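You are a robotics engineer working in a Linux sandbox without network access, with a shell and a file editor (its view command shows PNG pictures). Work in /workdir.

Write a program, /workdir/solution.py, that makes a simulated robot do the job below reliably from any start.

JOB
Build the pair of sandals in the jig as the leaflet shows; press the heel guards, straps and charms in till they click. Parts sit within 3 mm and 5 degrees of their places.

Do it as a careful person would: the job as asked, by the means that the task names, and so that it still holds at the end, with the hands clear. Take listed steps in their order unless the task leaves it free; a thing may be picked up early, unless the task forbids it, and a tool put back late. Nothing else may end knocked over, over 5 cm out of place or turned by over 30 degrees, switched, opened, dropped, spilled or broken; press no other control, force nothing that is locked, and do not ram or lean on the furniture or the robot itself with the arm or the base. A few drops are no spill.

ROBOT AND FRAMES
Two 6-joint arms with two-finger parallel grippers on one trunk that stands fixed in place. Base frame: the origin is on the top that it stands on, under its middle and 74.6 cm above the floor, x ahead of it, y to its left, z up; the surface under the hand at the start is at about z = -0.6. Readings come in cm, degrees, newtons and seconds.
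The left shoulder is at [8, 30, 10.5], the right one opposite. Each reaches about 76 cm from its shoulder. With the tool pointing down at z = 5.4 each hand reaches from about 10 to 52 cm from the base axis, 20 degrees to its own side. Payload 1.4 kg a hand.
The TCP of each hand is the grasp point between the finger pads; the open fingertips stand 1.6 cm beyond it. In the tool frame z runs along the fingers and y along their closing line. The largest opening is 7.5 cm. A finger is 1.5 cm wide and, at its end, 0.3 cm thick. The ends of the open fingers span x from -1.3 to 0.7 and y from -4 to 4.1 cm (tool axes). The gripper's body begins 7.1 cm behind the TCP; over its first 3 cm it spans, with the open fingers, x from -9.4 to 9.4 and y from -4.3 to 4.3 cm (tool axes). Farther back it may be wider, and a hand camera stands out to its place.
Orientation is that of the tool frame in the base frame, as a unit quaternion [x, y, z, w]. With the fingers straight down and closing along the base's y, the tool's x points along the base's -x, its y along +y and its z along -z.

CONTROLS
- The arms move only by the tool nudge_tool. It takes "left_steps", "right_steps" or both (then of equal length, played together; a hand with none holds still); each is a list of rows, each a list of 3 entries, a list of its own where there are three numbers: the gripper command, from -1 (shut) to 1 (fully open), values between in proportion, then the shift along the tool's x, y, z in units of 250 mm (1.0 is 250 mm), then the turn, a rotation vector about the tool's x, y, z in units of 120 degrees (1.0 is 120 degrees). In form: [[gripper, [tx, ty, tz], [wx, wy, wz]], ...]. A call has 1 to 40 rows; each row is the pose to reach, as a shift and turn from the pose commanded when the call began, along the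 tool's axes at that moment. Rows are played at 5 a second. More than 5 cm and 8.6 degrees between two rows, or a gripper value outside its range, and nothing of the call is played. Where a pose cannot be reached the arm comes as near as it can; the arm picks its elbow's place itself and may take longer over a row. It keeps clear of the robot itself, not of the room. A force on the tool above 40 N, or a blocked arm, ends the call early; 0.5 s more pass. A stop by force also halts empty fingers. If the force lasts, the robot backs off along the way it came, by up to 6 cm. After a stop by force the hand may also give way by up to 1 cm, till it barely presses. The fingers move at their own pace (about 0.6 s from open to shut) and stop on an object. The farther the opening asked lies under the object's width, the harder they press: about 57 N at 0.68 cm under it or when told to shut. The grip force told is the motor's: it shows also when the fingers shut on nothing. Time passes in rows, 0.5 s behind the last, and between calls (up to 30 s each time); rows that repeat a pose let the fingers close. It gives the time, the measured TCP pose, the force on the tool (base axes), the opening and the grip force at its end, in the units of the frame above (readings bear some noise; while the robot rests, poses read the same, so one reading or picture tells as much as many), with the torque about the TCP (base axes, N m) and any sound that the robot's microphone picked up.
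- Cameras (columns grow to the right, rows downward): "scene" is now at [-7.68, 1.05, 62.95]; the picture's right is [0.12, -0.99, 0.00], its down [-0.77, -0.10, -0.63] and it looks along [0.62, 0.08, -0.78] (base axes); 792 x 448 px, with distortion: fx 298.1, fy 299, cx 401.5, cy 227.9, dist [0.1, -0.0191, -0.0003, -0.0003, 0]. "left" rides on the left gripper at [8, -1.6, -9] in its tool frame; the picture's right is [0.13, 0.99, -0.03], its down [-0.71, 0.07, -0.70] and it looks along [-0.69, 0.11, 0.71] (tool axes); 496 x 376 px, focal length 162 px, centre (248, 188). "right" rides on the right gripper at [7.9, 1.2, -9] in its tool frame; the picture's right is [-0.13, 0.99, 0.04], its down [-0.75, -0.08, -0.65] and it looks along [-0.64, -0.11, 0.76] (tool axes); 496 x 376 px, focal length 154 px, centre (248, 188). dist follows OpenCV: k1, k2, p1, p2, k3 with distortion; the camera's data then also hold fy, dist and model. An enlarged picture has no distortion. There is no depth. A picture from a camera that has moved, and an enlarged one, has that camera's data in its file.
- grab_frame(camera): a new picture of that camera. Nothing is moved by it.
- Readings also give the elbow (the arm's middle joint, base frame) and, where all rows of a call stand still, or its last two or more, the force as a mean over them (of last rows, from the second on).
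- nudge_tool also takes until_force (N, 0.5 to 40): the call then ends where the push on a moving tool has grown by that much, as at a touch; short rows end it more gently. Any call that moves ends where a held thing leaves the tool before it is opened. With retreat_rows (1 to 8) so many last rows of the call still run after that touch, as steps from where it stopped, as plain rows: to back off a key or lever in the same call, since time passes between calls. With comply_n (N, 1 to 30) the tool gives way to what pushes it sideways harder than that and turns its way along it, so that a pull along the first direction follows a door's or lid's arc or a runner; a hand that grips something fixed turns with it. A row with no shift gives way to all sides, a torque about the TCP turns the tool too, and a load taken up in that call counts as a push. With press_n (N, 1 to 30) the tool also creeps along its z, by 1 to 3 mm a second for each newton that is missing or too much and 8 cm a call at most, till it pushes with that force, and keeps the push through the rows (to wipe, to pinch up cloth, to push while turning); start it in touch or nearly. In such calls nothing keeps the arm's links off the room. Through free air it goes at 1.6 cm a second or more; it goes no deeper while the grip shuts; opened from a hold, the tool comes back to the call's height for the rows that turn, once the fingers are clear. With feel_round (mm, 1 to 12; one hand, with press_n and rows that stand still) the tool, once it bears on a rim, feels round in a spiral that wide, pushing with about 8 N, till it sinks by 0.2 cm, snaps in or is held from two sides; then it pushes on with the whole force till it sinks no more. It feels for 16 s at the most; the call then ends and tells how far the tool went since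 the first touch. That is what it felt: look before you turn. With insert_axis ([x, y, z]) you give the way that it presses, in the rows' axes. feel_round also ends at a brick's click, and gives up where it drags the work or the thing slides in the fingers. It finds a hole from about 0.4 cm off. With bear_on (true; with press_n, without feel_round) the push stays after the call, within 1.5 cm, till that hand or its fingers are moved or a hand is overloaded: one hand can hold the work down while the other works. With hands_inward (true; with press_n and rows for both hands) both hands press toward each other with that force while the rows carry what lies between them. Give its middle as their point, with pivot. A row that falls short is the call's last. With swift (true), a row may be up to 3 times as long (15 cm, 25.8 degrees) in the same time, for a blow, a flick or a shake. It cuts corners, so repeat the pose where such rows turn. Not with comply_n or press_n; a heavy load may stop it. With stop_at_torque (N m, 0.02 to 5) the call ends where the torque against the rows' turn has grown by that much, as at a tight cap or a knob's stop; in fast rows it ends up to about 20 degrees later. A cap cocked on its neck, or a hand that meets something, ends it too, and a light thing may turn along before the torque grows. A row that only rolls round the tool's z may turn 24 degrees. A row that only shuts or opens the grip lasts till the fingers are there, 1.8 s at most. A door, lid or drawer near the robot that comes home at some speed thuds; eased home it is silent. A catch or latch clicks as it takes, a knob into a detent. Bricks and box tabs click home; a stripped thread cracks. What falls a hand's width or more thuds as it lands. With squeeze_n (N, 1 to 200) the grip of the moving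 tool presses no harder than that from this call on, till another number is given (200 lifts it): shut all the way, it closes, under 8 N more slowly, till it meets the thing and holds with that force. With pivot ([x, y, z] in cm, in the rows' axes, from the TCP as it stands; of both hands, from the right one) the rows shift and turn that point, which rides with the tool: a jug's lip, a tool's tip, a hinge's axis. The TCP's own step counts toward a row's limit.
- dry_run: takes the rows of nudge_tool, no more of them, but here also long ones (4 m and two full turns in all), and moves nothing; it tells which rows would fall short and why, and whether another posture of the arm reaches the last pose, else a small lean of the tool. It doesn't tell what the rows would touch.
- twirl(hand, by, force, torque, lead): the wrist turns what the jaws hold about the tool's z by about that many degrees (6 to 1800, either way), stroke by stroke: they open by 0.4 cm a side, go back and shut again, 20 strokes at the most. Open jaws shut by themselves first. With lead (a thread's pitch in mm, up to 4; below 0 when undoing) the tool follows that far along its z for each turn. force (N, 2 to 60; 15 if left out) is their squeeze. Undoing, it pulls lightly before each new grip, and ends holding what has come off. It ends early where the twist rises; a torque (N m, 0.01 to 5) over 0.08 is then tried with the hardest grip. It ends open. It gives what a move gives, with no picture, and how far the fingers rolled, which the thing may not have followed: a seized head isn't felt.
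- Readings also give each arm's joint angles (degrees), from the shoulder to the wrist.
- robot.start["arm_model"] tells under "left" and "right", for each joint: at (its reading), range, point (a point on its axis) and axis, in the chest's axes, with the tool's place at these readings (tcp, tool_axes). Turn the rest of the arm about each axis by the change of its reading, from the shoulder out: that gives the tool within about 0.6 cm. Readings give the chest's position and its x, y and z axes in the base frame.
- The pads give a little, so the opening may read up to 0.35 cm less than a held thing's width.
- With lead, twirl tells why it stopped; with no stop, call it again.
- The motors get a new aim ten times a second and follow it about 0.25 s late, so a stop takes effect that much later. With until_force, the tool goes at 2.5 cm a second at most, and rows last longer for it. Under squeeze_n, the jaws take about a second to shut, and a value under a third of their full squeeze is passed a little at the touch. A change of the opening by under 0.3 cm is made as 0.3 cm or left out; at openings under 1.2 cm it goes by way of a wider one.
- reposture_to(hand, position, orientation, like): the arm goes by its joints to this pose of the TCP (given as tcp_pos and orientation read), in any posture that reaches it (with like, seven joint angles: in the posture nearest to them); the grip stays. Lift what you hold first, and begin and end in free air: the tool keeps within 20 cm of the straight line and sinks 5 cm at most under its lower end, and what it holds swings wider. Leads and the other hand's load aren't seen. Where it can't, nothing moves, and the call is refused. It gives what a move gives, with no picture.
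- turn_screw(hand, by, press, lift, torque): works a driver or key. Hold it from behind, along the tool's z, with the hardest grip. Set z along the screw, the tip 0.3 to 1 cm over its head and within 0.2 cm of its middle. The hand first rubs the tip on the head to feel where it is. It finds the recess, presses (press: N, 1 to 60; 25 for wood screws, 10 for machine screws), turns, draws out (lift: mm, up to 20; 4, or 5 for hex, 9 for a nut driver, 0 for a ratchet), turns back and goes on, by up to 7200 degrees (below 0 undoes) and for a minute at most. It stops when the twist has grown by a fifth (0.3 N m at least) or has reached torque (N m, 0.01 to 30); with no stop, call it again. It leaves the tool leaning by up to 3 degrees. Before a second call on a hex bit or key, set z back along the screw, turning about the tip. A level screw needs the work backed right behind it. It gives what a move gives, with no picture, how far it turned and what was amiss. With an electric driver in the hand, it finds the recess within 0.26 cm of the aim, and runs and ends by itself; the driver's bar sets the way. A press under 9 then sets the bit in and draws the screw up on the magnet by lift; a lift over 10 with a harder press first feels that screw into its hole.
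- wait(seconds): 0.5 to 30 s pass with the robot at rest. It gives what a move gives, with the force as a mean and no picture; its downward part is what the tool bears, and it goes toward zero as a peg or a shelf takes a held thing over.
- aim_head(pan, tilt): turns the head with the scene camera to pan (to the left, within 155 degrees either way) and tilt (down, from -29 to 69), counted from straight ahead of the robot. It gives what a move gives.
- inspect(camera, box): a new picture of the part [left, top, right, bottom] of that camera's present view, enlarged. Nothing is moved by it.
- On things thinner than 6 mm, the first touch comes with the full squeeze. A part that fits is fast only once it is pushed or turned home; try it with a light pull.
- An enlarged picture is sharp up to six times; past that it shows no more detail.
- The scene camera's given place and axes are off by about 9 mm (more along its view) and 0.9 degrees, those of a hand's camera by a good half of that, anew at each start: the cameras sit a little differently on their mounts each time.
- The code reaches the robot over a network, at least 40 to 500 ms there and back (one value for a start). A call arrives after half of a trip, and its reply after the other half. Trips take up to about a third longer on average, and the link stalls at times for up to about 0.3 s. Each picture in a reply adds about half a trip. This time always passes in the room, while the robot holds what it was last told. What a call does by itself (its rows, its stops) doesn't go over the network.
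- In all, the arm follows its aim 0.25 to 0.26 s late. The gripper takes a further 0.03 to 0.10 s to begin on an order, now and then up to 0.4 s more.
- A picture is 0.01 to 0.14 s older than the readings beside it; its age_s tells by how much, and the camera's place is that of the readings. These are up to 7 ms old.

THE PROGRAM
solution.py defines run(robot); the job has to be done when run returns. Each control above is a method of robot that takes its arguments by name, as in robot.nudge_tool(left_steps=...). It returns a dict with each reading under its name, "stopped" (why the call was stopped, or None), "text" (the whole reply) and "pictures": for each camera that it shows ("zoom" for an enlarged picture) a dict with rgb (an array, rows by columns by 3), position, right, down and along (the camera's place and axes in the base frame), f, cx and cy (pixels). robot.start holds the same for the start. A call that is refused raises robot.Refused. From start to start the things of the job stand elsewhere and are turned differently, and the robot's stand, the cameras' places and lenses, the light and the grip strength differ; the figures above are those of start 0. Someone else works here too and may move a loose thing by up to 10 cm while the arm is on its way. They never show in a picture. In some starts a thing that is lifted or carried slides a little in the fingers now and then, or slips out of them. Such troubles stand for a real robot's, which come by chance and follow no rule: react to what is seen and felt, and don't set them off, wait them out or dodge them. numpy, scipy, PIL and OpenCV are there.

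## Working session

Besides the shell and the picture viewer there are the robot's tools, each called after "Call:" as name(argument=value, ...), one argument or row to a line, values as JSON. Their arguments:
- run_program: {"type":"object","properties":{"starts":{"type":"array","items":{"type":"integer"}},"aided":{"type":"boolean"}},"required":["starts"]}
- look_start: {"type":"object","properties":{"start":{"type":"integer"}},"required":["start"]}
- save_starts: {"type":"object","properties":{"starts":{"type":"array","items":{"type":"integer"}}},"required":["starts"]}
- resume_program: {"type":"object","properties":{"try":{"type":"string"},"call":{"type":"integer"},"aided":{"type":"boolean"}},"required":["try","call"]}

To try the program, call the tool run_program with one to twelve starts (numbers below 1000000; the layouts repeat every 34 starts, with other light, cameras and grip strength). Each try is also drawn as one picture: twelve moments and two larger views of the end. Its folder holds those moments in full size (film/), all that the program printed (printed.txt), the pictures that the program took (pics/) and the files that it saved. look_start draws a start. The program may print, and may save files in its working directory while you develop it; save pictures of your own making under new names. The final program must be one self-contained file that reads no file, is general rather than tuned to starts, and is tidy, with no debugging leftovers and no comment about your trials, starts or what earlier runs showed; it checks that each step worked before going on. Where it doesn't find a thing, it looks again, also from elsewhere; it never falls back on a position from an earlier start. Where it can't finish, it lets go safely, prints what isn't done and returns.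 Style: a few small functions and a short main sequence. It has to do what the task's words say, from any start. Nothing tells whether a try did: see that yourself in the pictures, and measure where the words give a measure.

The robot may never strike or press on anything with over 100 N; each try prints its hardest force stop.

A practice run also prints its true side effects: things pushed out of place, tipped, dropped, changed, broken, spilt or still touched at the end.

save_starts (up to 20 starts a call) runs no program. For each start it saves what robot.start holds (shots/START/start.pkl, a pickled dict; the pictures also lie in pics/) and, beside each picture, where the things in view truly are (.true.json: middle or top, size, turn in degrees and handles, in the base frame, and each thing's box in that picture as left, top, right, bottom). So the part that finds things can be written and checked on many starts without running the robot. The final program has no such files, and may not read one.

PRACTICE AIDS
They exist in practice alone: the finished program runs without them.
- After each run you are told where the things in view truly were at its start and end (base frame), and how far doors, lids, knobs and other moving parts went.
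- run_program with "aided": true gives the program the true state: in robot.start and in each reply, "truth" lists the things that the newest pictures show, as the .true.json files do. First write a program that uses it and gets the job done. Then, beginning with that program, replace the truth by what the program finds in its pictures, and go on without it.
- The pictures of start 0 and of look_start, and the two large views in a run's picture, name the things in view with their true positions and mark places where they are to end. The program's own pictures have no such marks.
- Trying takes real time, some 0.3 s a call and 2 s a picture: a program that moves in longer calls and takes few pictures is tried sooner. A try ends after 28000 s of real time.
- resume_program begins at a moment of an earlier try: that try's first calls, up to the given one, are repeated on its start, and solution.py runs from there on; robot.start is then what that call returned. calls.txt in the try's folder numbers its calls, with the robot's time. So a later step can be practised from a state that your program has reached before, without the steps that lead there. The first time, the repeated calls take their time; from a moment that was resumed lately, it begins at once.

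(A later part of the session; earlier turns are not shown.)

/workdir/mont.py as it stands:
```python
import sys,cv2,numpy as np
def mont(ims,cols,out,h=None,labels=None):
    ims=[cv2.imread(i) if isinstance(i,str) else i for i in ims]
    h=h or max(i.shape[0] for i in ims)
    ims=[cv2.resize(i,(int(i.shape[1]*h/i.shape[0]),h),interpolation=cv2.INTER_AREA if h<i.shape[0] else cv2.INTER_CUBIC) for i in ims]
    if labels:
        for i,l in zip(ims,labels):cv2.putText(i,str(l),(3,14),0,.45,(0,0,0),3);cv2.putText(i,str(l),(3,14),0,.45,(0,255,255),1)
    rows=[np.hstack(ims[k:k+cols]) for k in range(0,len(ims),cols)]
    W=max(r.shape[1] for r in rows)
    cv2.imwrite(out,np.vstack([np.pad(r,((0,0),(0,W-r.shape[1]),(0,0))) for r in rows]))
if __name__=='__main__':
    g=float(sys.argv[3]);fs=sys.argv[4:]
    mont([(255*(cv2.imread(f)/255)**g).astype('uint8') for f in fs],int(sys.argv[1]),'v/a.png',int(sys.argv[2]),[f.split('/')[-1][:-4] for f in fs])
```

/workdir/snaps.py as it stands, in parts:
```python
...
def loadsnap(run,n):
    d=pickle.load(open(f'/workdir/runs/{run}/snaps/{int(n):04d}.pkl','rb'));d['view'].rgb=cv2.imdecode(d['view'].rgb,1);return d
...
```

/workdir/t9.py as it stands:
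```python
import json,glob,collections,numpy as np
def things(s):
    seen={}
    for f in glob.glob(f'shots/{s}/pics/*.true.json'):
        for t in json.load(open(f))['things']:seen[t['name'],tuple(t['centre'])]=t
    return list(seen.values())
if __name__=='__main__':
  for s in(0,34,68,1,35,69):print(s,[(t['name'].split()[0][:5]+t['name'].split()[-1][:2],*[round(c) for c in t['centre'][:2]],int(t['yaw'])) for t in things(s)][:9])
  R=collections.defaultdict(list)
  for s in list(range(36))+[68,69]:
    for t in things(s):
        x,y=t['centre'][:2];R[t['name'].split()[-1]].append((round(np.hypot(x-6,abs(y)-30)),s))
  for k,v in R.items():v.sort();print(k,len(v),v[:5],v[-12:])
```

```bash
cd /workdir && cat src/8_grasps.py src/9_skills.py
```

```text
# ------------------------------------------------------------------ choosing grasps

# By kind: squeeze (N), force that presses it home (N), height of the approach, how far short of its seat it is let go
Handling = namedtuple('Handling', 'squeeze force rise short')
HANDLING = {'sole': Handling(14, 6, 2.4, 0), 'cushion': Handling(9, 6, 1.8, .5), 'footbed': Handling(14, 6, 1.8, .27),
            'guard': Handling(200, 30, 3.2, 0), 'strap': Handling(200, 30, 3.8, 0), 'charm': Handling(200, 30, 2.2, 0)}
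# Where on the pads a part may sit: x in the tool's frame, distance from the tip, cost
PADS = [(.07, .75, 0), (.07, .42, .2), (.07, .28, .5), (.4, .23, 1), (-.3, .23, 1)]
Grasps = namedtuple('Grasps', 'pose width opening cost')
Place = namedtuple('Place', 'host T cost lean', defaults=(0, 0))
Move = namedtuple('Move', 'cost arm grasp width opening place')


def opposite_sides(outline, z, step):
    """Pinches across an outline that will not slip."""
    for angle in np.arange(0, 180, step):
        R = turn('z', angle)[:2, :2]
        along, aside = (outline @ R).T
        a, b = aside[along > along.max() - .03], aside[along < along.min() + .03]
        skew = max(a.min() - b.max(), b.min() - a.max(), 0) / np.ptp(along)
        if skew < .4:
            centre = R @ ((along.max() + along.min()) / 2, (a.mean() + b.mean()) / 2)
            yield (*centre, z), angle, np.ptp(along), 8 * skew + .7 * (max(np.ptp(a), np.ptp(b)) < .25 * np.ptp(along)) + np.ptp(along) / 2


def pinches(part):
    """Where the fingers may close on a part: the point between them, their direction about z, the width and a cost."""
    top, outline = part.mesh.hull[:, 2].max(), part.mesh.hull[:, :2]
    if part.kind == 'charm':
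        return list(opposite_sides(outline, .47, 9))
    if part.kind == 'cushion':
        return list(opposite_sides(outline, top - .1, 15))
    if part.kind == 'footbed':
        return [((0, y, top - .15), 0, 4.9, abs(y - .5) / 3) for y in (-1, .5, 2, 3.5)]
    if part.kind == 'sole':
        sides = [[np.interp(y, *side[np.argsort(side[:, 1])].T[::-1]) for side in (outline[outline[:, 0] < 0], outline[outline[:, 0] > 0])]
                 for y in (-1, -2.5, -4)]
        return [(((a + b) / 2, y, -.4), 0, b - a, -y / 4) for y, (a, b) in zip((-1, -2.5, -4), sides)]
    if part.kind == 'guard':
        return [*(((0, -.44, z), 0, 4.89, .3) for z in (.75, top / 2, top - .75)), *(((0, -2.35, z), 90, .27, 0) for z in (.4, top - .4))]
    return [((0, .3, 2.3), 0, 5.84, 0), ((0, 0, top - .2), 90, 5.6, 1.5)]


def make_grasps(points, pitches, pads, margins):
    """Poses of the tool in a part's frame."""
    rows = [(pose(point) @ turn('z', angle + flip) @ turn('y', 180 + pitches) @ pose((-x, 0, depth - TIP)),
             width, min(WIDEST, width + 2 * margin), cost + pad_cost + 4 * (margins[0] - margin))
            for (point, angle, width, cost), flip, (x, depth, pad_cost), margin in itertools.product(points, (-90, 90), pads, margins)]
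    poses, *others = zip(*rows)
    return Grasps(np.concatenate(poses), *(np.repeat(column, len(pitches)) for column in others))


def grasps_of(part):
    most = 30 if len(part.rests) == 1 else 180
    return make_grasps(pinches(part), np.arange(-most, min(most + 1, 180), 6.), PADS[part.kind == 'charm':], (.55, .3))


def workable(arm, places, grasps, costs, room, rise, enough=np.inf):
    """Adds to the costs, by place and grasp, what it takes to get the hand there; infinite where that cannot be done."""
    downward, sideways = (places[:, 2, :3] @ grasps.pose[:, :3, axis].T for axis in (2, 1))
    pairs = RANDOM.permutation(np.argwhere(np.isfinite(costs) & (downward < -.5) & (abs(sideways) < .35)))[:20000]
    i, k = pairs.T
    T, totals = places[i] @ grasps.pose[k], np.full(costs.shape, np.inf)
    q = arm.joints(np.array([T, lift(rise) @ T]))
    slack = arm.leeway(q).min(0)
    cost = costs[i, k] + 4 * (1 + downward[i, k]) + 4 * abs(sideways[i, k]) + (10 - slack).clip(0) / 5
    order = np.flatnonzero(slack > 3)
    order = order[np.argsort(cost[order])]
    for first in range(0, len(order), 200):
        n = order[first:first + 200]
        fingers = move(T[n], finger_points(grasps.opening[k[n]]))
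        free = np.minimum(room.headroom(room.fine, fingers), room.headroom(room.wide, move(T[n], BODY)) - .2)
        crowding = (.3 - room.headroom(room.wide, fingers)).clip(0, .5)
        good = free > .09
        good[good] = arm_is_clear(arm, q[:, n[good]], room).all(0)
        totals[i[n], k[n]] = np.where(good, cost[n] + 4 * (.3 - free).clip(0) + crowding, np.inf)
        if np.isfinite(totals).sum() >= enough:
            break
    return totals


def leaning(T, axis, lean):
    """The pose, tipped about one of its own axes."""
    return T @ pose(R=spin(np.multiply.outer(lean, axis)))


def ways_to_take(arm, part, T, room):
    grasps = grasps_of(part)
    costs = workable(arm, T[None], grasps, grasps.cost[None] + norm(T[:3, 3] - arm.base[:3, 3]) / 30, room, HANDLING[part.kind].rise)[0]
    return Grasps(*(column[np.isfinite(costs)] for column in grasps._replace(cost=costs)))


def moves(arms, part, T, places, room):
    """For the places that the part can be taken to from the pose T: the best move to each, the cheapest first."""
    _, poses, place_costs, leans = map(np.array, zip(*places))
    found = []
    for arm in arms:
        grasps = ways_to_take(arm, part, T, room)
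        if len(grasps.pose):
            costs = workable(arm, leaning(poses, (1., 0, 0), leans), grasps, place_costs[:, None] + grasps.cost, room, HANDLING[part.kind].rise, 400)
            found += [Move(row[k], arm, grasps.pose[k], grasps.width[k], grasps.opening[k], place)
                      for place, row, k in zip(places, costs, costs.argmin(1)) if np.isfinite(row[k])]
    return sorted(found, key=lambda option: option.cost)


def seat_places(part):
    seats = part.seats[np.abs(tilt(part.seats) - 90 * (part.kind == 'guard')) < 135]
    return [Place(part.host, lift(HANDLING[part.kind].short) @ T) for T in seats]


def awkwardness(part, poses):
    """How far these poses are turned from the part's seat."""
    between = inv(part.seat @ part.symmetry)[:, None] @ poses
    turned = np.degrees(np.arccos(((np.trace(between[..., :3, :3], axis1=-2, axis2=-1) - 1) / 2).clip(-1, 1)))
    return (tilt(between) / 15 + turned / 90).min(0)


def table_places(part, arms, room):
    """Free places on the table, in front of the robot, where the part may be laid down."""
    spots = Chart(TABLE[0] + 10, (TABLE[1, 0] - 10, 20), 4).points().reshape(-1, 3) + (*RANDOM.uniform(-2, 2, 2), 0)
    clearance = Room.chart.lookup(ndimage.distance_transform_edt(room.fine == 0), spots) * Room.chart.step
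    reach = np.min([abs(norm((spots - arm.base[:3, 3])[:, :2], axis=1) - 32) for arm in arms], 0)
    costs = reach / 8 + norm(spots, axis=1) / 25 + (11 - clearance).clip(0) / 3
    good = np.flatnonzero((clearance > 3) & (move(inv(arms[0].stand), spots)[:, 0] > 14))
    chosen = good[np.argsort(costs[good] + RANDOM.uniform(0, 1, len(good)))[:20]]
    turns = orientations(part.rests, part.symmetry[:1], 30) @ pose(-part.mesh.middle)
    turns[:, 2, 3] -= move(turns, part.mesh.hull)[..., 2].min(1)
    poses = (pose(spots[chosen])[:, None] @ turns).reshape(-1, 4, 4)
    samples = part.mesh.points[::len(part.mesh.points) // 60] - part.mesh.middle
    footprint = part.mesh.middle + np.vstack([samples * .4, samples + .5 * unit(samples)])
    free = Room.chart.lookup(room.wide, move(poses, footprint)).max(1) == 0
    costs = np.repeat(costs[chosen], len(turns)) + awkwardness(part, poses) + RANDOM.uniform(2, 3, len(poses))
    return [Place(None, T, cost) for T, cost in zip(poses[free], costs[free])]


def rack_places(part, rack, others):
    """The rack's free holes; a peg may also go in a little askew."""
    holes = [hole for hole in move(rack.T, ring(RACK_HOLES, RACK_HEIGHT)) if all(other.distance_to([hole]) > 1.3 for other in others)]
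    poses = [pose(hole) @ turn('z', angle) for hole, angle in itertools.product(holes, range(0, 360, 15))]
    return [Place(rack, T, awkwardness(part, T)[0] + abs(lean) / 6 + RANDOM.uniform(), lean) for T in poses for lean in (0, -6, 6)]


def resting_places(bench, part, room):
    places = table_places(part, bench.arms, room)
    if part.kind == 'charm' and bench.rack.T is not None:
        places += rack_places(part, bench.rack, [other for other in bench.loose() if other is not part])
    return places


def first_move(bench, part, T, room, count):
    """The first of so many moves that take the part from the pose T to its seat, if there are such."""
    places = resting_places(bench, part, room) if count > 1 else seat_places(part)
    for option in moves(bench.arms, part, T, places, room)[:6]:
        if count == 1 or first_move(bench, part, option.place.T, room, count - 1):
            return option


# ------------------------------------------------------------------ looking

def refit(bench, arm, thing, spread, guess=None, axes=np.eye(3), mesh=None):
    """Takes a picture and fits a thing whose pose is nearly known: the pose and the share of edges that match."""
    guess, mesh = thing.T if guess is None else guess, mesh or thing.mesh
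    middle = move(guess, mesh.middle)
    view = arm.view(middle, mesh.size + 1.5)
    per_cm = view.focal[0] / norm(middle - view.T[:3, 3])
    scales = np.geomspace(max(3, per_cm * spread[0] / 3), max(1, per_cm * .025), 4)[[0, 1, 2, 3, 3]]
    T, share = fit(mesh, guess, [view], spread, bench.blockers(arm, thing), scales, axes)
    log('  refit', thing.name, share, gap(guess, T)); snap(view, thing, T, bench.blockers(arm, thing))  # DEV
    return T, share


def recognise(bench, arm, part):
    """Searches a close picture for a part that may lie any way round near its supposed place."""
    reach = 2 if part.mesh.size < 9 else 1.2
    view, fingers = arm.view(part.middle, part.mesh.size + 2 * reach), move(arm.tool, finger_triangles(arm.width))
    if part.mesh.size > 9:
        centre = pose(part.mesh.middle)
        poses = pose(part.middle) @ turn('z', heading(part.T) + np.array([-4, -2, 0, 2, 4, 176, 178, 180, 182, 184])) @ inv(centre)
        spread = 1, 1, .3, 1, 1, 10
    else:
        poses, spread = np.concatenate([part.T[None], part.poses_at(part.middle, 12)]), (1, 1, 1, 8, 8, 15)
    twins = [other for other in bench.loose() if other.kind == part.kind and part.outlines] or [part]
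    (score, T), found = max(((best_pose(one, poses, view, reach, spread, 5, fingers), one) for one in twins),
                            key=lambda match: match[0][0])
    log(' recognise', part.name, '->', found.name, score, gap(part.T, T), 'tilt', tilt(T), 'low', move(T, part.mesh.hull)[:, 2].min()); snap(view, found, T)  # DEV
    if score > .5:
        part.T, found.T = found.T, T
        found.T, found.seen_closely = bench.at_rest(found, T), True
    return score > .5 and found is part


def examine(bench, part):
    """Looks at a part, and at what lies close to it, with a hand's camera."""
    room, tried = bench.room(), []
    for _ in range(3):
        options = []
        for arm in bench.arms:
            q, cost = viewpoints(arm, part.middle, part.mesh.size, room)
            sight = unit((arm.place(q) @ arm.mount)[:, :3, 3] - part.middle)
            cost += norm(part.middle - arm.base[:3, 3]) / 12 + (arm is not bench.active) + sum(5 * sight @ way for way in tried)
            options += zip(cost, sight, q, itertools.repeat(arm))
        if not options:
            break
        _, sight, q, arm = min(options, key=lambda option: option[0])
        tried.append(sight)
        bench.go(arm, q, WIDEST)
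        if recognise(bench, arm, part):
            for other in bench.neighbours(part, 3):
                if not other.seen_closely:
                    recognise(bench, arm, other)
            return arm
    part.wrong_places.append(part.middle)
    part.T = None
    raise Trouble('the %s is not where it was seen' % part.name)


# ------------------------------------------------------------------ taking and placing

def check_hold(bench, arm):
    """Measures how the part sits in the hand."""
    part = arm.load
    part.T = arm.tool @ inv(arm.grasp)
    mesh = part.mesh.squashed(arm.grasp, arm.squash)
    for spread in (.15, .06, .15, 2, 4, 4), (.6, .1, .6, 4, 20, 10):
        T, share = refit(bench, arm, part, spread, None, arm.tool[:3, :3], mesh)
        if share > .5:
            part.T, arm.grasp = T, inv(T) @ arm.tool
            return
    raise Trouble('the %s does not sit in the hand as it should' % part.name)


def take(bench, part, plan):
    """Picks the part up, after a last look at it from just above."""
    arm, handling = plan.arm, HANDLING[part.kind]
    bench.go(arm, arm.joints(lift(handling.rise) @ part.T @ plan.grasp), plan.opening)
    arm.glide(lift(handling.rise) @ part.T @ plan.grasp, 4)
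    T, share = refit(bench, arm, part, (.25, .25, .15, 2, 2, 5))
    if share < .45:
        raise Trouble('the %s has moved' % part.name)
    part.T = T
    arm.glide(lift(handling.rise - .6) @ T @ plan.grasp, 3)
    arm.settle(T @ plan.grasp, .13)
    tool = arm.tool
    arm.grip(0, handling.squeeze)
    log(' gripped', part.name, 'width', arm.width, 'of', plan.width, 'force', arm.reply[arm.side + '_gripper_force'], gap(tool, arm.tool))  # DEV
    arm.load, arm.grasp, part.seen_closely = part, inv(T) @ tool, False
    arm.squash = min(1, (arm.width + .03) / plan.width) if handling.squeeze < 20 else 1
    arm.grasp = arm.grasp @ pose((0, (inv(arm.grasp) @ plan.grasp)[1, 3], 0))
    if not -.7 < arm.width - plan.width < .3:
        let_go(arm, plan.opening, handling.rise)
        raise Trouble('the fingers missed the %s' % part.name)
    arm.glide(lift(handling.rise) @ tool, 2)
    check_hold(bench, arm)


def let_go(arm, opening, rise):
    if arm.load:
        arm.load.T = arm.tool @ inv(arm.grasp)
    arm.load = None
    arm.grip(opening)
    arm.rise(rise)


def press(arm, T, point, force):
    """Presses down harder and harder, and eases off again. Tells whether anything clicked."""
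    clicked, reached = False, 0
    for level in np.linspace(0, force, int(force // 8) + 2)[1:]:
        arm.push(T, point, np.r_[np.linspace(reached, level, 4)[1:], level, level])
        clicked, reached = arm.heard('click'), level
        log('  push', level, arm.reply[arm.side + '_contact_force'], gap(T, arm.tool), [l for l in arm.reply['text'].split('\n') if not l.startswith(('left', 'right', 'chest', 'head', 'time'))])  # DEV
        if clicked:
            break
    arm.push(T, point, np.r_[np.linspace(reached, 0, int(reached // 4) + 2)[1:], 0, 0])
    return clicked


def locate(bench, arm, host):
    """Where this hand's camera sees a thing that stands still."""
    T, share = refit(bench, arm, host, (.15, .15, .12, .6, .6, 1))
    return T if share > .45 else host.T


def enter(bench, arm, host, seat, entry):
    """Lowers the held part into the opening of its host, whose rim lies `entry` above the seat. Returns the seat's pose."""
    part, dip = arm.load, min(entry, .5)
    target = host.T @ seat
    for attempt in range(4):
        arm.glide(lift(entry + .5) @ target @ arm.grasp, 6)
        check_hold(bench, arm)
        target = locate(bench, arm, host) @ seat
        rim = lift(entry) @ target @ arm.grasp
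        corners = move(inv(arm.grasp), part.mesh.hull[move(target, part.mesh.hull)[:, 2].argsort()[:40]])
        arm.settle(lift(.25) @ rim, .09, corners)
        arm.glide(lift(-dip) @ rim, 6, .2)
        for reach in (.12, .22, 0):
            depth = (move(rim, corners) - move(arm.tool, corners))[:, 2].mean()
            log('  depth', depth, gap(rim, arm.tool))  # DEV
            if depth > min(.25, move(rim, finger_points(arm.width))[:, 2].min() - move(rim, corners)[:, 2].min() - .15):
                return target
            if reach:
                arm.stir(lift(-dip) @ rim, reach, 8 / part.mesh.size * reach * 4)
    raise Trouble('the %s does not go into the %s' % (part.name, host.name))


def put(bench, plan):
    """Carries the held part to its place, as squarely as the hand can hold it there, and lets go of it."""
    arm, part, (host, T, *_) = plan.arm, plan.arm.load, plan.place
    handling, leans = HANDLING[part.kind], np.arange(-12., 13, 2)
    held = Grasps(arm.grasp[None], None, np.array([arm.width + .4]), None)
    poses = leaning(T, arm.grasp[:3, 1], leans)
    costs = workable(arm, lift(.15) @ poses, held, abs(leans)[:, None], bench.room(), handling.rise - .5)[:, 0]
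    lean = leans[np.minimum(costs, 99 + abs(leans)).argmin()] * (len(part.rests) > 1)
    log(' put', part.name, host and host.name, costs.min(), 'lean', lean, 'grasp off', gap(np.eye(4), inv(plan.grasp) @ arm.grasp))  # DEV
    entry = 0 if host is None else part.entry
    T = lift(-handling.short * (host is part.host)) @ T
    target = leaning(T, arm.grasp[:3, 1], lean)
    bench.go(arm, arm.joints(lift(min(handling.rise, entry + 1.5)) @ target @ arm.grasp))
    if host is None:
        check_hold(bench, arm)
        arm.glide(lift(-.1 - move(target, part.mesh.hull)[:, 2].min()) @ target @ arm.grasp, 8, .4)
    else:
        target = enter(bench, arm, host, inv(host.T) @ target, entry)
        goal = lift(handling.short and entry - .45) @ target @ arm.grasp
        arm.glide(goal, 3, .3)
        if host is part.host and not handling.short:
            force = handling.force if tilt(goal) > 155 else 6
            part.clicked = press(arm, goal, move(target, (*part.mesh.middle[:2], 0)), force)
    let_go(arm, max(plan.opening, arm.width + .6), handling.rise)
    part.T = T
    return arm


def press_on_top(bench, part, shift):
    """Presses a part home with the shut fingers, which first work it sideways by the shift."""
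    top = move(part.T, {'guard': (0, -2.35, 0), 'strap': (0, .95, 0)}.get(part.kind, (0, 0, 0)))
    top[2] = move(part.T, part.mesh.hull)[:, 2].max() - .5 * (part.kind == 'sole')
    grasps = make_grasps([((0, 0, 0), 0, 0, 0), ((0, 0, 0), 90, 0, 1)], np.arange(-15., 16, 5), [(.07, 0, 0)], (0,))
    costs = [workable(arm, lift(.6) @ pose([top]), grasps, grasps.cost[None] + (arm is not bench.active), bench.room(), 1)[0] for arm in bench.arms]
    if not np.isfinite(costs).any():
        raise Trouble('no hand gets at the %s' % part.name)
    which, k = np.unravel_index(np.argmin(costs), np.shape(costs))
    arm, T = bench.arms[which], pose(top) @ grasps.pose[k]
    bench.go(arm, arm.joints(lift(1.5) @ T), 0)
    arm.settle(lift(.4) @ T, .12)
    arm.glide(lift(-.3) @ T, 2, .2)
    T = pose((*shift[:2], -.3)) @ T
    if HANDLING[part.kind].force < 10:
        arm.stir(lift(-.4) @ T, .2, 2)
    part.clicked |= press(arm, T, top, HANDLING[part.kind].force)
    arm.rise(2)


# ------------------------------------------------------------------ the job

def carry(bench, part, plan):
    log(' direct' if plan.place.host is part.host else ' aside', part.name, plan.arm.side, plan.cost, plan.place.host and plan.place.host.kind, plan.place.T[:2, 3], 'tilt', tilt(part.T), tilt(plan.place.T), 'tool', 180 - tilt(part.T @ plan.grasp), 180 - tilt(plan.place.T @ plan.grasp), 'lean', plan.place.lean, 'w', plan.width, plan.opening)  # DEV
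    take(bench, part, plan)
    arm = put(bench, plan)
    if plan.place.host is part.host:
        make_fast(bench, arm, part)


def set_aside(bench, part):
    """Lays a part down where it is out of the way; if no hand gets at it, the nearest neighbour goes first."""
    for one in [part, *bench.neighbours(part, 5)]:
        room = bench.room(one)
        for plan in moves(bench.arms, one, one.T, resting_places(bench, one, room), room)[:1]:
            return carry(bench, one, plan)
    raise Trouble('no hand gets at the %s' % part.name)


def nearest_seat(part):
    seats = part.seat @ part.symmetry
    return seats[norm(angles(inv(part.host.T @ seats) @ part.T), axis=1).argmin()]


def misfit(part, T, seat):
    """How far the pose T is from the seat: sideways, upward at its worst corner, and turned about the vertical."""
    off = gap(seat @ pose(part.mesh.middle), T @ pose(part.mesh.middle))
    return norm(off[:2]), (move(T, part.mesh.hull) - move(seat, part.mesh.hull))[:, 2].max(), abs(off[5]) * (len(part.symmetry) < 20)


def make_fast(bench, arm, part):
    """Checks a part that lies in its seat, and presses it home if need be."""
    for pressed in range(3):
        seat = locate(bench, arm, part.host) @ nearest_seat(part)
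        T, share = refit(bench, arm, part, (.15, .15, .25, 2, 2, 5), seat)
        aside, high, turned = misfit(part, T, seat)
        log(' misfit', part.name, share, aside, high, turned, 'clicked', part.clicked)  # DEV
        if share > .45 and aside < .25 and high < .28 and turned < 4.5 and (part.clicked or pressed or HANDLING[part.kind].force < 10):
            part.T, part.placed = part.host.T @ nearest_seat(part), True
            return
        if share > .45:
            part.T = T
        elif not recognise(bench, arm, part) or not near_seat(part):
            break
        press_on_top(bench, part, gap(part.T, seat))
        arm = bench.view_from(part)
    raise Trouble('the %s is not in its seat' % part.name)


def near_seat(part):
    aside, high, turned = misfit(part, part.T, part.host.T @ nearest_seat(part))
    return aside < .45 and high < part.entry + .4 and turned < 12


def advance(bench, part):
    """Takes the next step that brings the part to its seat."""
    if part.T is None:
        bench.find(part)
    arm = examine(bench, part)
    if near_seat(part):
        return make_fast(bench, arm, part)
    for other in bench.in_the_way(part):
        examine(bench, other)
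        return set_aside(bench, other)
    for count in 1, 2, 3:
        plan = first_move(bench, part, part.T, bench.room(part), count)
        if plan and plan.place.host is bench.rack and not bench.rack.seen_closely:
            return examine(bench, bench.rack)
        if plan:
            return carry(bench, part, plan)
    set_aside(bench, part)


def install(bench, part):
    for _ in range(4):
        try:
            advance(bench, part)
        except Trouble as why:
            print('%s: %s' % (part.name, why)); log('TROUBLE', part.name, why)  # DEV
            bench.free_hands()
        if part.placed:
            return
    raise Trouble('the %s could not be fitted' % part.name)
```

```bash
cd /workdir && cat src/5_survey.py && cat snaps.py kin.py sub.py build.sh
```

```text
# ------------------------------------------------------------------ maps of the table

TABLE = np.array([(-60, -43), (60, 37)])  # its corners; walls stand at its left and far edges


class Chart:
    """A regular grid over part of the table; rows run along y."""

    def __init__(self, low, high, step):
        self.low, self.step = np.asarray(low, float), step
        self.shape = tuple(np.round((np.asarray(high) - low) / step).astype(int)[::-1] + 1)

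    def cells(self, points):
        return (np.asarray(points)[..., :2] - self.low) / self.step

    def points(self, height=0.):
        y, x = np.indices(self.shape, 'f')
        return np.dstack([x * self.step + self.low[0], y * self.step + self.low[1], np.full_like(x, height)])

    def lookup(self, image, points):
        x, y = np.moveaxis(np.nan_to_num(self.cells(points)).round().astype(int), -1, 0)
        return image[y.clip(0, self.shape[0] - 1), x.clip(0, self.shape[1] - 1)]

    def paint(self, image, outline, value):
        cv2.fillPoly(image, [np.round(self.cells(outline) * 16).astype('int32')], float(value), shift=4)


def stitch(tiles, focal=1200):
    """One large picture from enlarged ones that share their camera."""
    corners = np.array([(np.array([(0, 0), t['rgb'].shape[1::-1]]) - (t['cx'], t['cy'])) * focal / t['f'] for t in tiles])
    low = corners.min((0, 1))
    size = (corners.max((0, 1)) - low).astype(int).tolist()
    rgb = np.zeros((*size[::-1], 3), 'uint8')
    for tile, (first, _) in zip(tiles, corners):
        zoom = focal / tile['f']
        cv2.warpAffine(tile['rgb'], np.c_[zoom * np.eye(2), first - low + (zoom - 1) / 2], size, rgb, borderMode=cv2.BORDER_TRANSPARENT)
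    return dict(tiles[0], rgb=rgb, f=focal, cx=-low[0], cy=-low[1])


def from_above(view, chart, height):
    """What the view shows on the level plane at this height, and where it shows anything."""
    pixels = view.project(chart.points(height)).astype('f')
    image = cv2.remap(view.rgb, pixels, None, cv2.INTER_LINEAR)
    return image.astype('f'), view.shows(pixels) & image.any(-1)


def match_outlines(view, chart, height, outlines, turns):
    """For each cell: how well level outlines at this height, centred there, lie on edges, and at which turn."""
    image, shown = from_above(view, chart, height)
    field = edge_field(cv2.GaussianBlur(image, (0, 0), .6)) * ndimage.binary_erosion(shown, iterations=3)
    shape = [fft.next_fast_len(n + int(16 / chart.step)) for n in chart.shape]
    spectrum = fft.fft2(ndimage.gaussian_filter(field, .8).astype('F'), shape)
    corners = [o @ (1, 1j) for o in outlines]
    sides = [(a, b - a, int(abs(b - a) / chart.step * 2) + 1) for c in corners for a, b in zip(c, np.roll(c, -1))]
    samples = np.concatenate([a + span * (np.arange(n) + .5) / n for a, span, n in sides]) / chart.step
    normals = np.concatenate([np.full(n, -span ** 2 / abs(span) / n) for _, span, n in sides])
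    best, best_turn = np.full(chart.shape, -1, 'f'), np.zeros(chart.shape, 'f')
    for angle in turns:
        way, template = np.exp(1j * np.radians(angle)), np.zeros(shape, 'F')
        at = samples * way
        np.add.at(template, (at.imag.round().astype(int), at.real.round().astype(int)), normals * way ** 2 / abs(normals).sum())
        score = fft.ifft2(spectrum * fft.fft2(template).conj()).real[:chart.shape[0], :chart.shape[1]]
        best_turn[score > best] = angle
        best = np.maximum(best, score)
    return best, best_turn


def peaks(chart, height, score, turns, count, apart):
    """The best matches that lie this far apart, as (score, pose)."""
    score, found = score.copy(), []
    for _ in range(count):
        y, x = np.unravel_index(score.argmax(), score.shape)
        found.append((score[y, x], pose((*(chart.low + chart.step * np.array([x, y])), height)) @ turn('z', turns[y, x])))
        cv2.circle(score, (int(x), int(y)), int(apart / chart.step), -1, -1)
    return found


def find_jig(view):
    """The jig's pose in the frame that the view's camera is given in."""
    chart = Chart((10, -50), (66, 50), .35)
    fits = match_outlines(view, chart, .5, [PLATE, *POCKETS], np.arange(-150, -29, 3))
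    score, T = peaks(chart, .5 - JIG_TOP, *fits, 1, 1)[0]
    return T, score


PLAN = Chart(*TABLE, .16)


def silhouette(view, points, height=.6):
    """Mask, on the plan of the table at this height, of what these points' hull hides in the view."""
    eye = view.T[:3, 3]
    flat = eye + (points - eye) * (eye[2] - height) / np.maximum(eye[2] - points[:, 2:], 1)
    mask = np.zeros(PLAN.shape, 'uint8')
    PLAN.paint(mask, cv2.convexHull(flat[:, :2].astype('f'))[:, 0], 1)
    return cv2.dilate(mask, np.ones((5, 5), 'uint8')) > 0


def not_table(balanced, shown):
    """Mask of the plan's cells that do not have the table's colour."""
    soft = cv2.GaussianBlur(balanced, (0, 0), 1.2)
    colour, level = chroma(soft), soft.mean(-1)
    sample = shown & (abs(colour) > .07) & (level > .5)
    usual = np.median(colour.real[sample]) + 1j * np.median(colour.imag[sample])
    plain = (abs(colour - usual) < .05 + .2 * abs(usual)) & (level > .4 * np.median(level[sample]))
    return ndimage.binary_opening(shown & ~plain, iterations=2)


def thick_parts(mask, radius):
    """The portion of a mask on the plan that discs of this radius can cover."""
    core = ndimage.distance_transform_edt(mask) * PLAN.step > radius
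    return ndimage.distance_transform_edt(~core) * PLAN.step < radius + .5 if core.any() else core


def likely_spots(part, balanced, allowed):
    """Points on the plan where a patch of the part's size and colour shows."""
    shade, sigma = tint(balanced, part.colour), part.mesh.size / 5 / PLAN.step
    if part.colour == 'white':
        field = edge_field(150 * cv2.GaussianBlur(balanced, (0, 0), .6)) * allowed
        busy = ndimage.gaussian_filter(abs(field), sigma) - abs(ndimage.gaussian_filter(field, sigma))
        likeness = 3 * busy * cv2.GaussianBlur(shade * allowed, (0, 0), sigma / 2)
    else:
        likeness = cv2.GaussianBlur(shade * allowed, (0, 0), sigma) - .8 * cv2.blur(shade, (int(7 * sigma),) * 2) * (part.kind != 'rack')
    spots = peaks(PLAN, .6, likeness, 0 * likeness, 8, part.mesh.size / 2)
    return [T[:3, 3] for score, T in spots if score > max(.05, .3 * spots[0][0])]


def outline_poses(part, view, allowed):
    """For each good match of a long flat part's outline: both ways round that it may lie."""
    top, bottom = part.mesh.hull[:, 2].max(), part.mesh.hull[:, 2].min()
    chart = Chart(*TABLE, .3)
    score, turns = match_outlines(view, chart, top - bottom, part.outlines, np.arange(0, 360, 5))
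    spots = peaks(chart, -bottom, score * PLAN.lookup(allowed, chart.points()), turns, 6, 5)
    return [T @ turn('z', [-2, 0, 2, 178, 180, 182]) for _, T in spots]


def lowered(mesh, T, eye, support):
    """The pose, slid along the line of sight till the shape rests on the support's height."""
    sight = unit(move(T, mesh.middle) - eye)
    steps = np.arange(-6, 6, .02)[:, None] * sight
    clearance = move(T, mesh.hull)[:, 2].min() + steps[:, 2] - Room.chart.lookup(support, move(T, mesh.middle) + steps)
    return pose(steps[np.argmax(clearance <= 0)]) @ T if clearance.min() <= 0 else T


def matches(part, view, pose_sets, support, reach):
    """Score and pose of the best fit from each set of poses."""
    found = []
    for poses in pose_sets:
        middle = move(poses[0], part.mesh.middle)
        if all(norm((middle - place)[:2]) > 2 for place in part.wrong_places):
            poses = np.array([lowered(part.mesh, T, view.T[:3, 3], support) for T in poses])
            found.append(best_pose(part, poses, view.cropped(middle, 1.7 * part.mesh.size + 1), reach, (.5, .5, .1, 2, 2, 10), 2))
    return [(score, T) for score, T in found if score > .4]


def best_assignment(group, options):
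    """One pose or None for each of these like parts, no two in the same place."""
    def worth(choice):
        places = [move(T, part.mesh.middle) for part, (_, T) in zip(group, choice) if T is not None]
        apart = all(norm(a - b) > 2.5 for a, b in itertools.combinations(places, 2))
        return sum(score for score, _ in choice) * apart
    return [T for _, T in max(itertools.product(*(found + [(.1, None)] for found in options)), key=worth)]


def find_parts(view, wanted, known, ground, covered):
    """Looks for the wanted parts, the large ones first. Returns the mask of other things on the table."""
    image, shown = from_above(view, PLAN, .6)
    balanced, heights, known = image / view.white.astype('f'), ground.copy(), list(known)
    shapes = [silhouette(view, move(thing.T, thing.mesh.hull)) for thing in known]
    foreign = not_table(balanced, shown) & ~covered
    for thing in known:
        stamp(heights, thing.mesh, thing.T)

    def kin(part):
        return -round(part.mesh.size), part.kind, part.colour

    def clutter():
        return ndimage.binary_fill_holes(foreign & ~np.any(shapes, 0))
    for _, group in itertools.groupby(sorted(wanted, key=kin), kin):
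        group = list(group)
        part = group[0]
        allowed = shown & ~thick_parts(clutter(), 2.4 if part.mesh.size < 5 else 6)
        allowed &= ~np.any([shape & (thing.colour == part.colour) for thing, shape in zip(known, shapes)], 0)
        if part.outlines is None:
            spots = likely_spots(part, balanced, allowed & ~(covered & (part.colour in ('white', 'dark'))))
            sets, reach = [part.poses_at(spot, 8 + 30 / part.mesh.size) for spot in spots], .3 * part.mesh.size
        else:
            sets, reach = outline_poses(part, view, allowed & ~shapes[0]), .5
        support = heights if part.outlines is None and part.kind != 'rack' else 0 * heights
        options = [matches(one, view, sets, support, reach) for one in group]
        log('options', part.name, [[round(float(s), 2) for s, _ in o] for o in options])  # DEV
        for one, T in zip(group, best_assignment(group, options)):
            one.T, one.seen_closely = T, False
            if T is not None:
                known.append(one)
                shapes.append(silhouette(view, move(T, one.mesh.hull)))
                stamp(heights, one.mesh, T)
    return clutter(), covered | ~shown


def clutter_heights(clutter):
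    """Guesses the height of unknown things from their breadth; the broadest is the leaflet, which leans back."""
    inner = np.pad(clutter[6:-6, 6:-6], 6)
    labels, count = ndimage.label(ndimage.binary_opening(inner, iterations=3))
    radii = PLAN.step * np.array([0, *ndimage.maximum(ndimage.distance_transform_edt(labels), labels, np.arange(count) + 1)])
    leaflet = np.isin(labels, np.flatnonzero(np.bincount(labels.ravel()) * PLAN.step ** 2 > 400)) & (labels > 0)
    heights = np.where(radii > 2.2, 10, 1.5 * radii)[labels]
    slope = 2 + 1.3 * PLAN.step * np.maximum.accumulate(leaflet).cumsum(0)
    return np.where(slope > 2, slope, heights).astype('f')
from dev import *
import sys
def loadsnap(run,n):
    d=pickle.load(open(f'/workdir/runs/{run}/snaps/{int(n):04d}.pkl','rb'));d['view'].rgb=cv2.imdecode(d['view'].rgb,1);return d
rack,parts=make_parts();P={p.name:p for p in [rack,parts[0].host]+parts}
if __name__=='__main__':
    fs=[];run=None
    for a in sys.argv[2:]:
        if 'start' in a:run=a;continue
        d=loadsnap(run,a);s=600/d['view'].rgb.shape[1]
        f=f'v/s_{run[-7:]}_{a}.png';cv2.imwrite(f,draw(d['view'],[(P[d['name']].mesh,d['T'])],s,d['blockers']));fs.append(f)
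    import subprocess;subprocess.run(['python3','mont.py',sys.argv[1],'380','1',*fs])
"""offline kinematic run of the whole planner: python3 kin.py layouts... [-v]"""
from dev import *
import sys,sandals,os
from t9 import things
S=sandals;LOG=[]
S.log=lambda *a:LOG.append(' '.join(str(round(float(x),1) if isinstance(x,(float,np.floating)) else x) for x in a))
S.print=lambda *a:0
def play(s,c,**k):s.read=s.command=np.array(c[-1]);s.reply=dict(s.reply,text='click');s.width=s.opening if not s.load else s.width
def grip(s,o,q=200):s.opening=o;s.width=o or sys._getframe(1).f_locals.get('plan',Move(*[0]*6)).width
def sync(s):s.command=s.read
Arm.play,Arm.grip,Arm.synchronise=play,grip,sync
S.refit=lambda b,a,t,sp,guess=None,*r,**k:(t.T if guess is None else guess,1.)
def recognise(b,a,p):p.seen_closely=True;return True
S.recognise=recognise
def find(s,p):raise Trouble('LOST '+p.name)
Bench.find=find
def layout(n):
    f='/tmp/layout%d.pkl'%n
    real=sorted(glob.glob('/workdir/layouts/%d.pkl'%n))
    if real:return pickle.load(open(real[0],'rb'))
    if os.path.exists(f):return pickle.load(open(f,'rb'))
    rack,parts=make_parts();r='runs/018_start%d'%n;R=np.random.default_rng(n)
    if os.path.exists(r):stand=[d for d in load(r) if d['tag']=='whole'][0]['stand'];F,U=pickle.load(open(r+'/found.pkl','rb'))
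    else:
        pic=FakeRobot(n).start['pictures']['scene'];T,sc=find_jig(View(pic,camera_pose(pic)));stand=inv(T)
        U=((Room.chart.points()[...,1]>25)*10).astype('f');F={'rack':pose((0,14.5,0))}
    tr=things(n);z0=min(t['foot_top_z'][0] for t in tr);H=bare_table(stand);stamp(H,rack.mesh,F['rack'])
    for p in sorted(parts,key=lambda p:-p.mesh.size):
        key=[k for k in p.name.split() if not(p.kind=='cushion' and k in('left','right'))];m=[t for t in tr if all(k in t['name'] for k in key)]
        if F.get(p.name) is None:
            if m:t=m[0];tr.remove(t);at=move(stand,t['centre']);yaw=t['yaw']+heading(stand);rest=min(p.rests,key=lambda d:abs(tilt(righted(d))-t['tilt']))
            else:
                free=ndimage.distance_transform_edt(H==0)*.2
                while 1:
                    at=move(stand,(R.uniform(12,50),R.uniform(-45,45),0))
                    if Room.chart.lookup(free,at)>1.5 and at[1]<20:break
                yaw=R.uniform(0,360);rest=p.rests[R.integers(len(p.rests))]
            T=pose(at)@turn('z',yaw)@righted(rest)@pose(-p.mesh.middle);pts=move(T,p.mesh.points)
            F[p.name]=lift(-pts[:,2].min()+(Room.chart.lookup(H,pts).max() if p.kind=='charm' else 0))@T
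        stamp(H,p.mesh,F[p.name])
    pickle.dump((stand,F,U),open(f,'wb'));return stand,F,U
def bench(n):
    stand,F,U=layout(n);b=Bench.__new__(Bench);b.stand=stand;b.arms=fake_arms(n,stand);b.rack,b.parts=make_parts();b.jig=b.parts[0].host;b.ground=bare_table(stand);b.clutter=U;b.active=b.arms[1]
    for a in b.arms:a.home=a.q
    for p in [b.rack]+b.parts:p.T=F[p.name]
    for p in sorted([b.rack]+b.parts,key=lambda p:-p.mesh.size):p.T=b.at_rest(p,p.T)
    return b
if __name__=='__main__':
    for n in [int(a) for a in sys.argv[1:] if a[0]!='-']:
        b=bench(n);t0=time.time();out=[];total=0
        for p in b.parts:
            LOG.clear()
            try:install(b,p)
            except Trouble as e:
                out.append('FAIL %s: %s'%(p.name,{l.split(p.name,1)[1][1:].replace(p.name,'it') for l in LOG if 'TROUBLE' in l}));p.T=p.seats[0];p.placed=True
                for a in b.arms:a.load=None
            else:out+=list({'(%s)'%l[8:] for l in LOG if 'TROUBLE' in l})
            total+=sum(l.startswith((' aside',' direct',' drag')) for l in LOG)
            if '-v' in sys.argv:print('\n'.join(l for l in LOG if l.startswith((' aside',' direct',' drag','TROUBLE'))))
        print(n,'%.0fs'%(time.time()-t0),total,'moves',*out,flush=True)
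def sub(f,a,b,n=1):
    import glob
    f=glob.glob('/workdir/src/%s*.py'%f)[0] if len(f)<4 else f
    s=open(f).read();assert a in s,(f,a);open(f,'w').write(s.replace(a,b) if n==0 else s.replace(a,b,n))
def between(f,a,b,new):
    import glob
    f=glob.glob('/workdir/src/%s*.py'%f)[0]
    s=open(f).read();i=s.index(a);j=s.index(b,i+1) if b else len(s);open(f,'w').write(s[:i]+new+s[j:])
#!/bin/sh
# sandals.py = all sections; ./build.sh final -> solution.py without DEV lines
export LC_ALL=C; cd /workdir; cat src/[0-9]*.py > sandals.py
[ "$1" = final ] && grep -v '# DEV' sandals.py | sed 's/, like=None//' > solution.py
python3 -c "import sandals"
```

```bash
cd /workdir && export OPENBLAS_NUM_THREADS=1 && ls runs/030_start7/snaps && python3 snaps.py 3 030_start7 477 481 484 487 490 493
```

```text
0475.pkl
0477.pkl
0481.pkl
0484.pkl
0487.pkl
0490.pkl
0493.pkl
```

View /workdir/v/a.png

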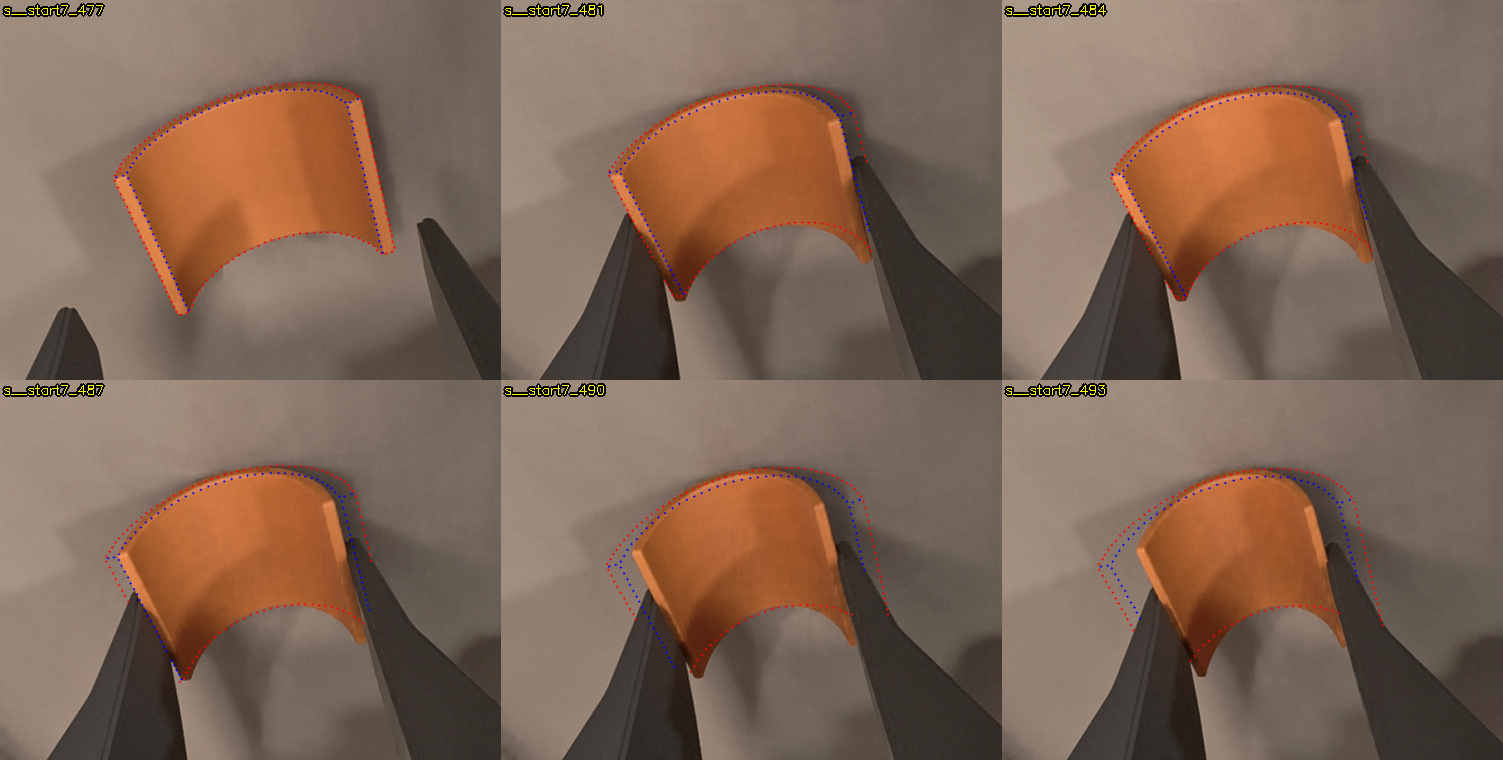

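```bash
cd /workdir && export OPENBLAS_NUM_THREADS=1 && cat > t37.py <<'E'
from snaps import *
fs=[]
for run,n in (('030_start7',475),('030_start7',477)):
    d=loadsnap(run,n);im=d['view'].rgb;print(im.shape)
    f='v/g%d.png'%n;cv2.imwrite(f,cv2.resize(im[...,::-1],None,fx=2,fy=2,interpolation=cv2.INTER_CUBIC));fs.append(f)
import subprocess;subprocess.run(['python3','mont.py','2','700','1',*fs])
E
python3 t37.py; ls runs/029_start7/snaps | tail -20; ./L 029_start7 | tail -32
```

```text
(376, 496, 3)
(376, 496, 3)
0398.pkl
0400.pkl
0403.pkl
0408.pkl
0411.pkl
0416.pkl
0419.pkl
0424.pkl
0427.pkl
0428.pkl
0435.pkl
0436.pkl
0438.pkl
0442.pkl
0450.pkl
0454.pkl
0459.pkl
0462.pkl
0467.pkl
0470.pkl
419 refit right footbed .88 [-.05 .11 -.11 .45 -.47 .2]
422 gripped right footbed width 4.29 of 4.9 force 9.9 [-.02 -.01 -.03 -.03 -.09 .07]
424 refit right footbed .76 [.02 .02 .04 .04 -.87 -.07]
424 put right footbed right sole .35 lean .0 grasp off [.01 -.01 -.01 -.89 -.22 .25]
427 refit right footbed .75 [-.01 -.01 .03 .04 .02 -.02]
428 refit right sole .87 [-.03 .12 -.03 -.06 .1 -.53]
431 depth .38 [-.03 .05 -.38 .01 .19 .01]
435 refit right sole .68 [-.02 .14 -.03 -.19 -.14 -.51]
436 refit right footbed .82 [-. .1 -.06 .76 -.13 .06]
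436 misfit right footbed .82 .1 .04 .06 clicked False
436 == orange guard real 170 cpu 8
438 rec orange guard 1.01 [3.65 -.04 -.12 .77 -10.97 179.3] tilt 89.24 low -.14
438 aside orange guard left 9.16 None [19.81 -13.58] tilt 89.24 .0 tool 47.24 42.0 lean 0 w 4.89 5.99
442 refit orange guard .81 [-.23 .03 .12 -.54 -1.03 .09]
446 gripped orange guard width .29 of 4.89 force 51.4 [.02 .02 .02 .12 -.04 -.09]
448 TROUBLE orange guard the fingers missed the orange guard
450 rec orange guard .96 [-2.53 -.43 -.18 -2.16 -14.75 171.25] tilt 90.0 low -.17
450 aside orange guard right 11.22 None [4.91 -19.89] tilt 90.0 .0 tool 42.43 48.0 lean 0 w 4.89 5.99
454 refit orange guard .7 [.23 .03 -.13 2.68 -1.18 .01]
456 STOP None the arm would meet the robot's body; short by .7 cm and 3.0 degrees) right joints allow a turn about the tool's z of: [.0, -100.0] chest position: [.0, .02,
457 TROUBLE orange guard the arm fell short
459 rec orange guard 1.0 [-.01 -.02 .02 1.03 .96 .2] tilt 90.46 low -.16
459 aside orange guard right 11.11 None [21.97 -7.61] tilt 90.0 .0 tool 42.43 48.0 lean 0 w 4.89 5.99
462 refit orange guard .61 [.03 -.06 -.16 2.78 -1. .02]
464 STOP None the arm would meet the robot's body; short by .8 cm and 2.0 degrees) right joints allow a turn about the tool's z of: [.0, -100.0] chest position: [.0, .02,
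465 TROUBLE orange guard the arm fell short
467 rec orange guard .99 [.01 -.05 .03 1. .56 .09] tilt 90.24 low -.16
467 aside orange guard right 9.78 None [25.19 -5.06] tilt 90.0 .0 tool 42.43 48.0 lean 0 w 4.89 5.99
470 refit orange guard .64 [-.05 -.08 -.15 2.74 -1.07 .02]
472 STOP None the arm would meet the robot's body; short by .8 cm and 3.0 degrees) right joints allow a turn about the tool's z of: [.0, -100.0] chest position: [.0, .02,
473 TROUBLE orange guard the arm fell short
473 GAVE UP the orange guard could not be fitted
```

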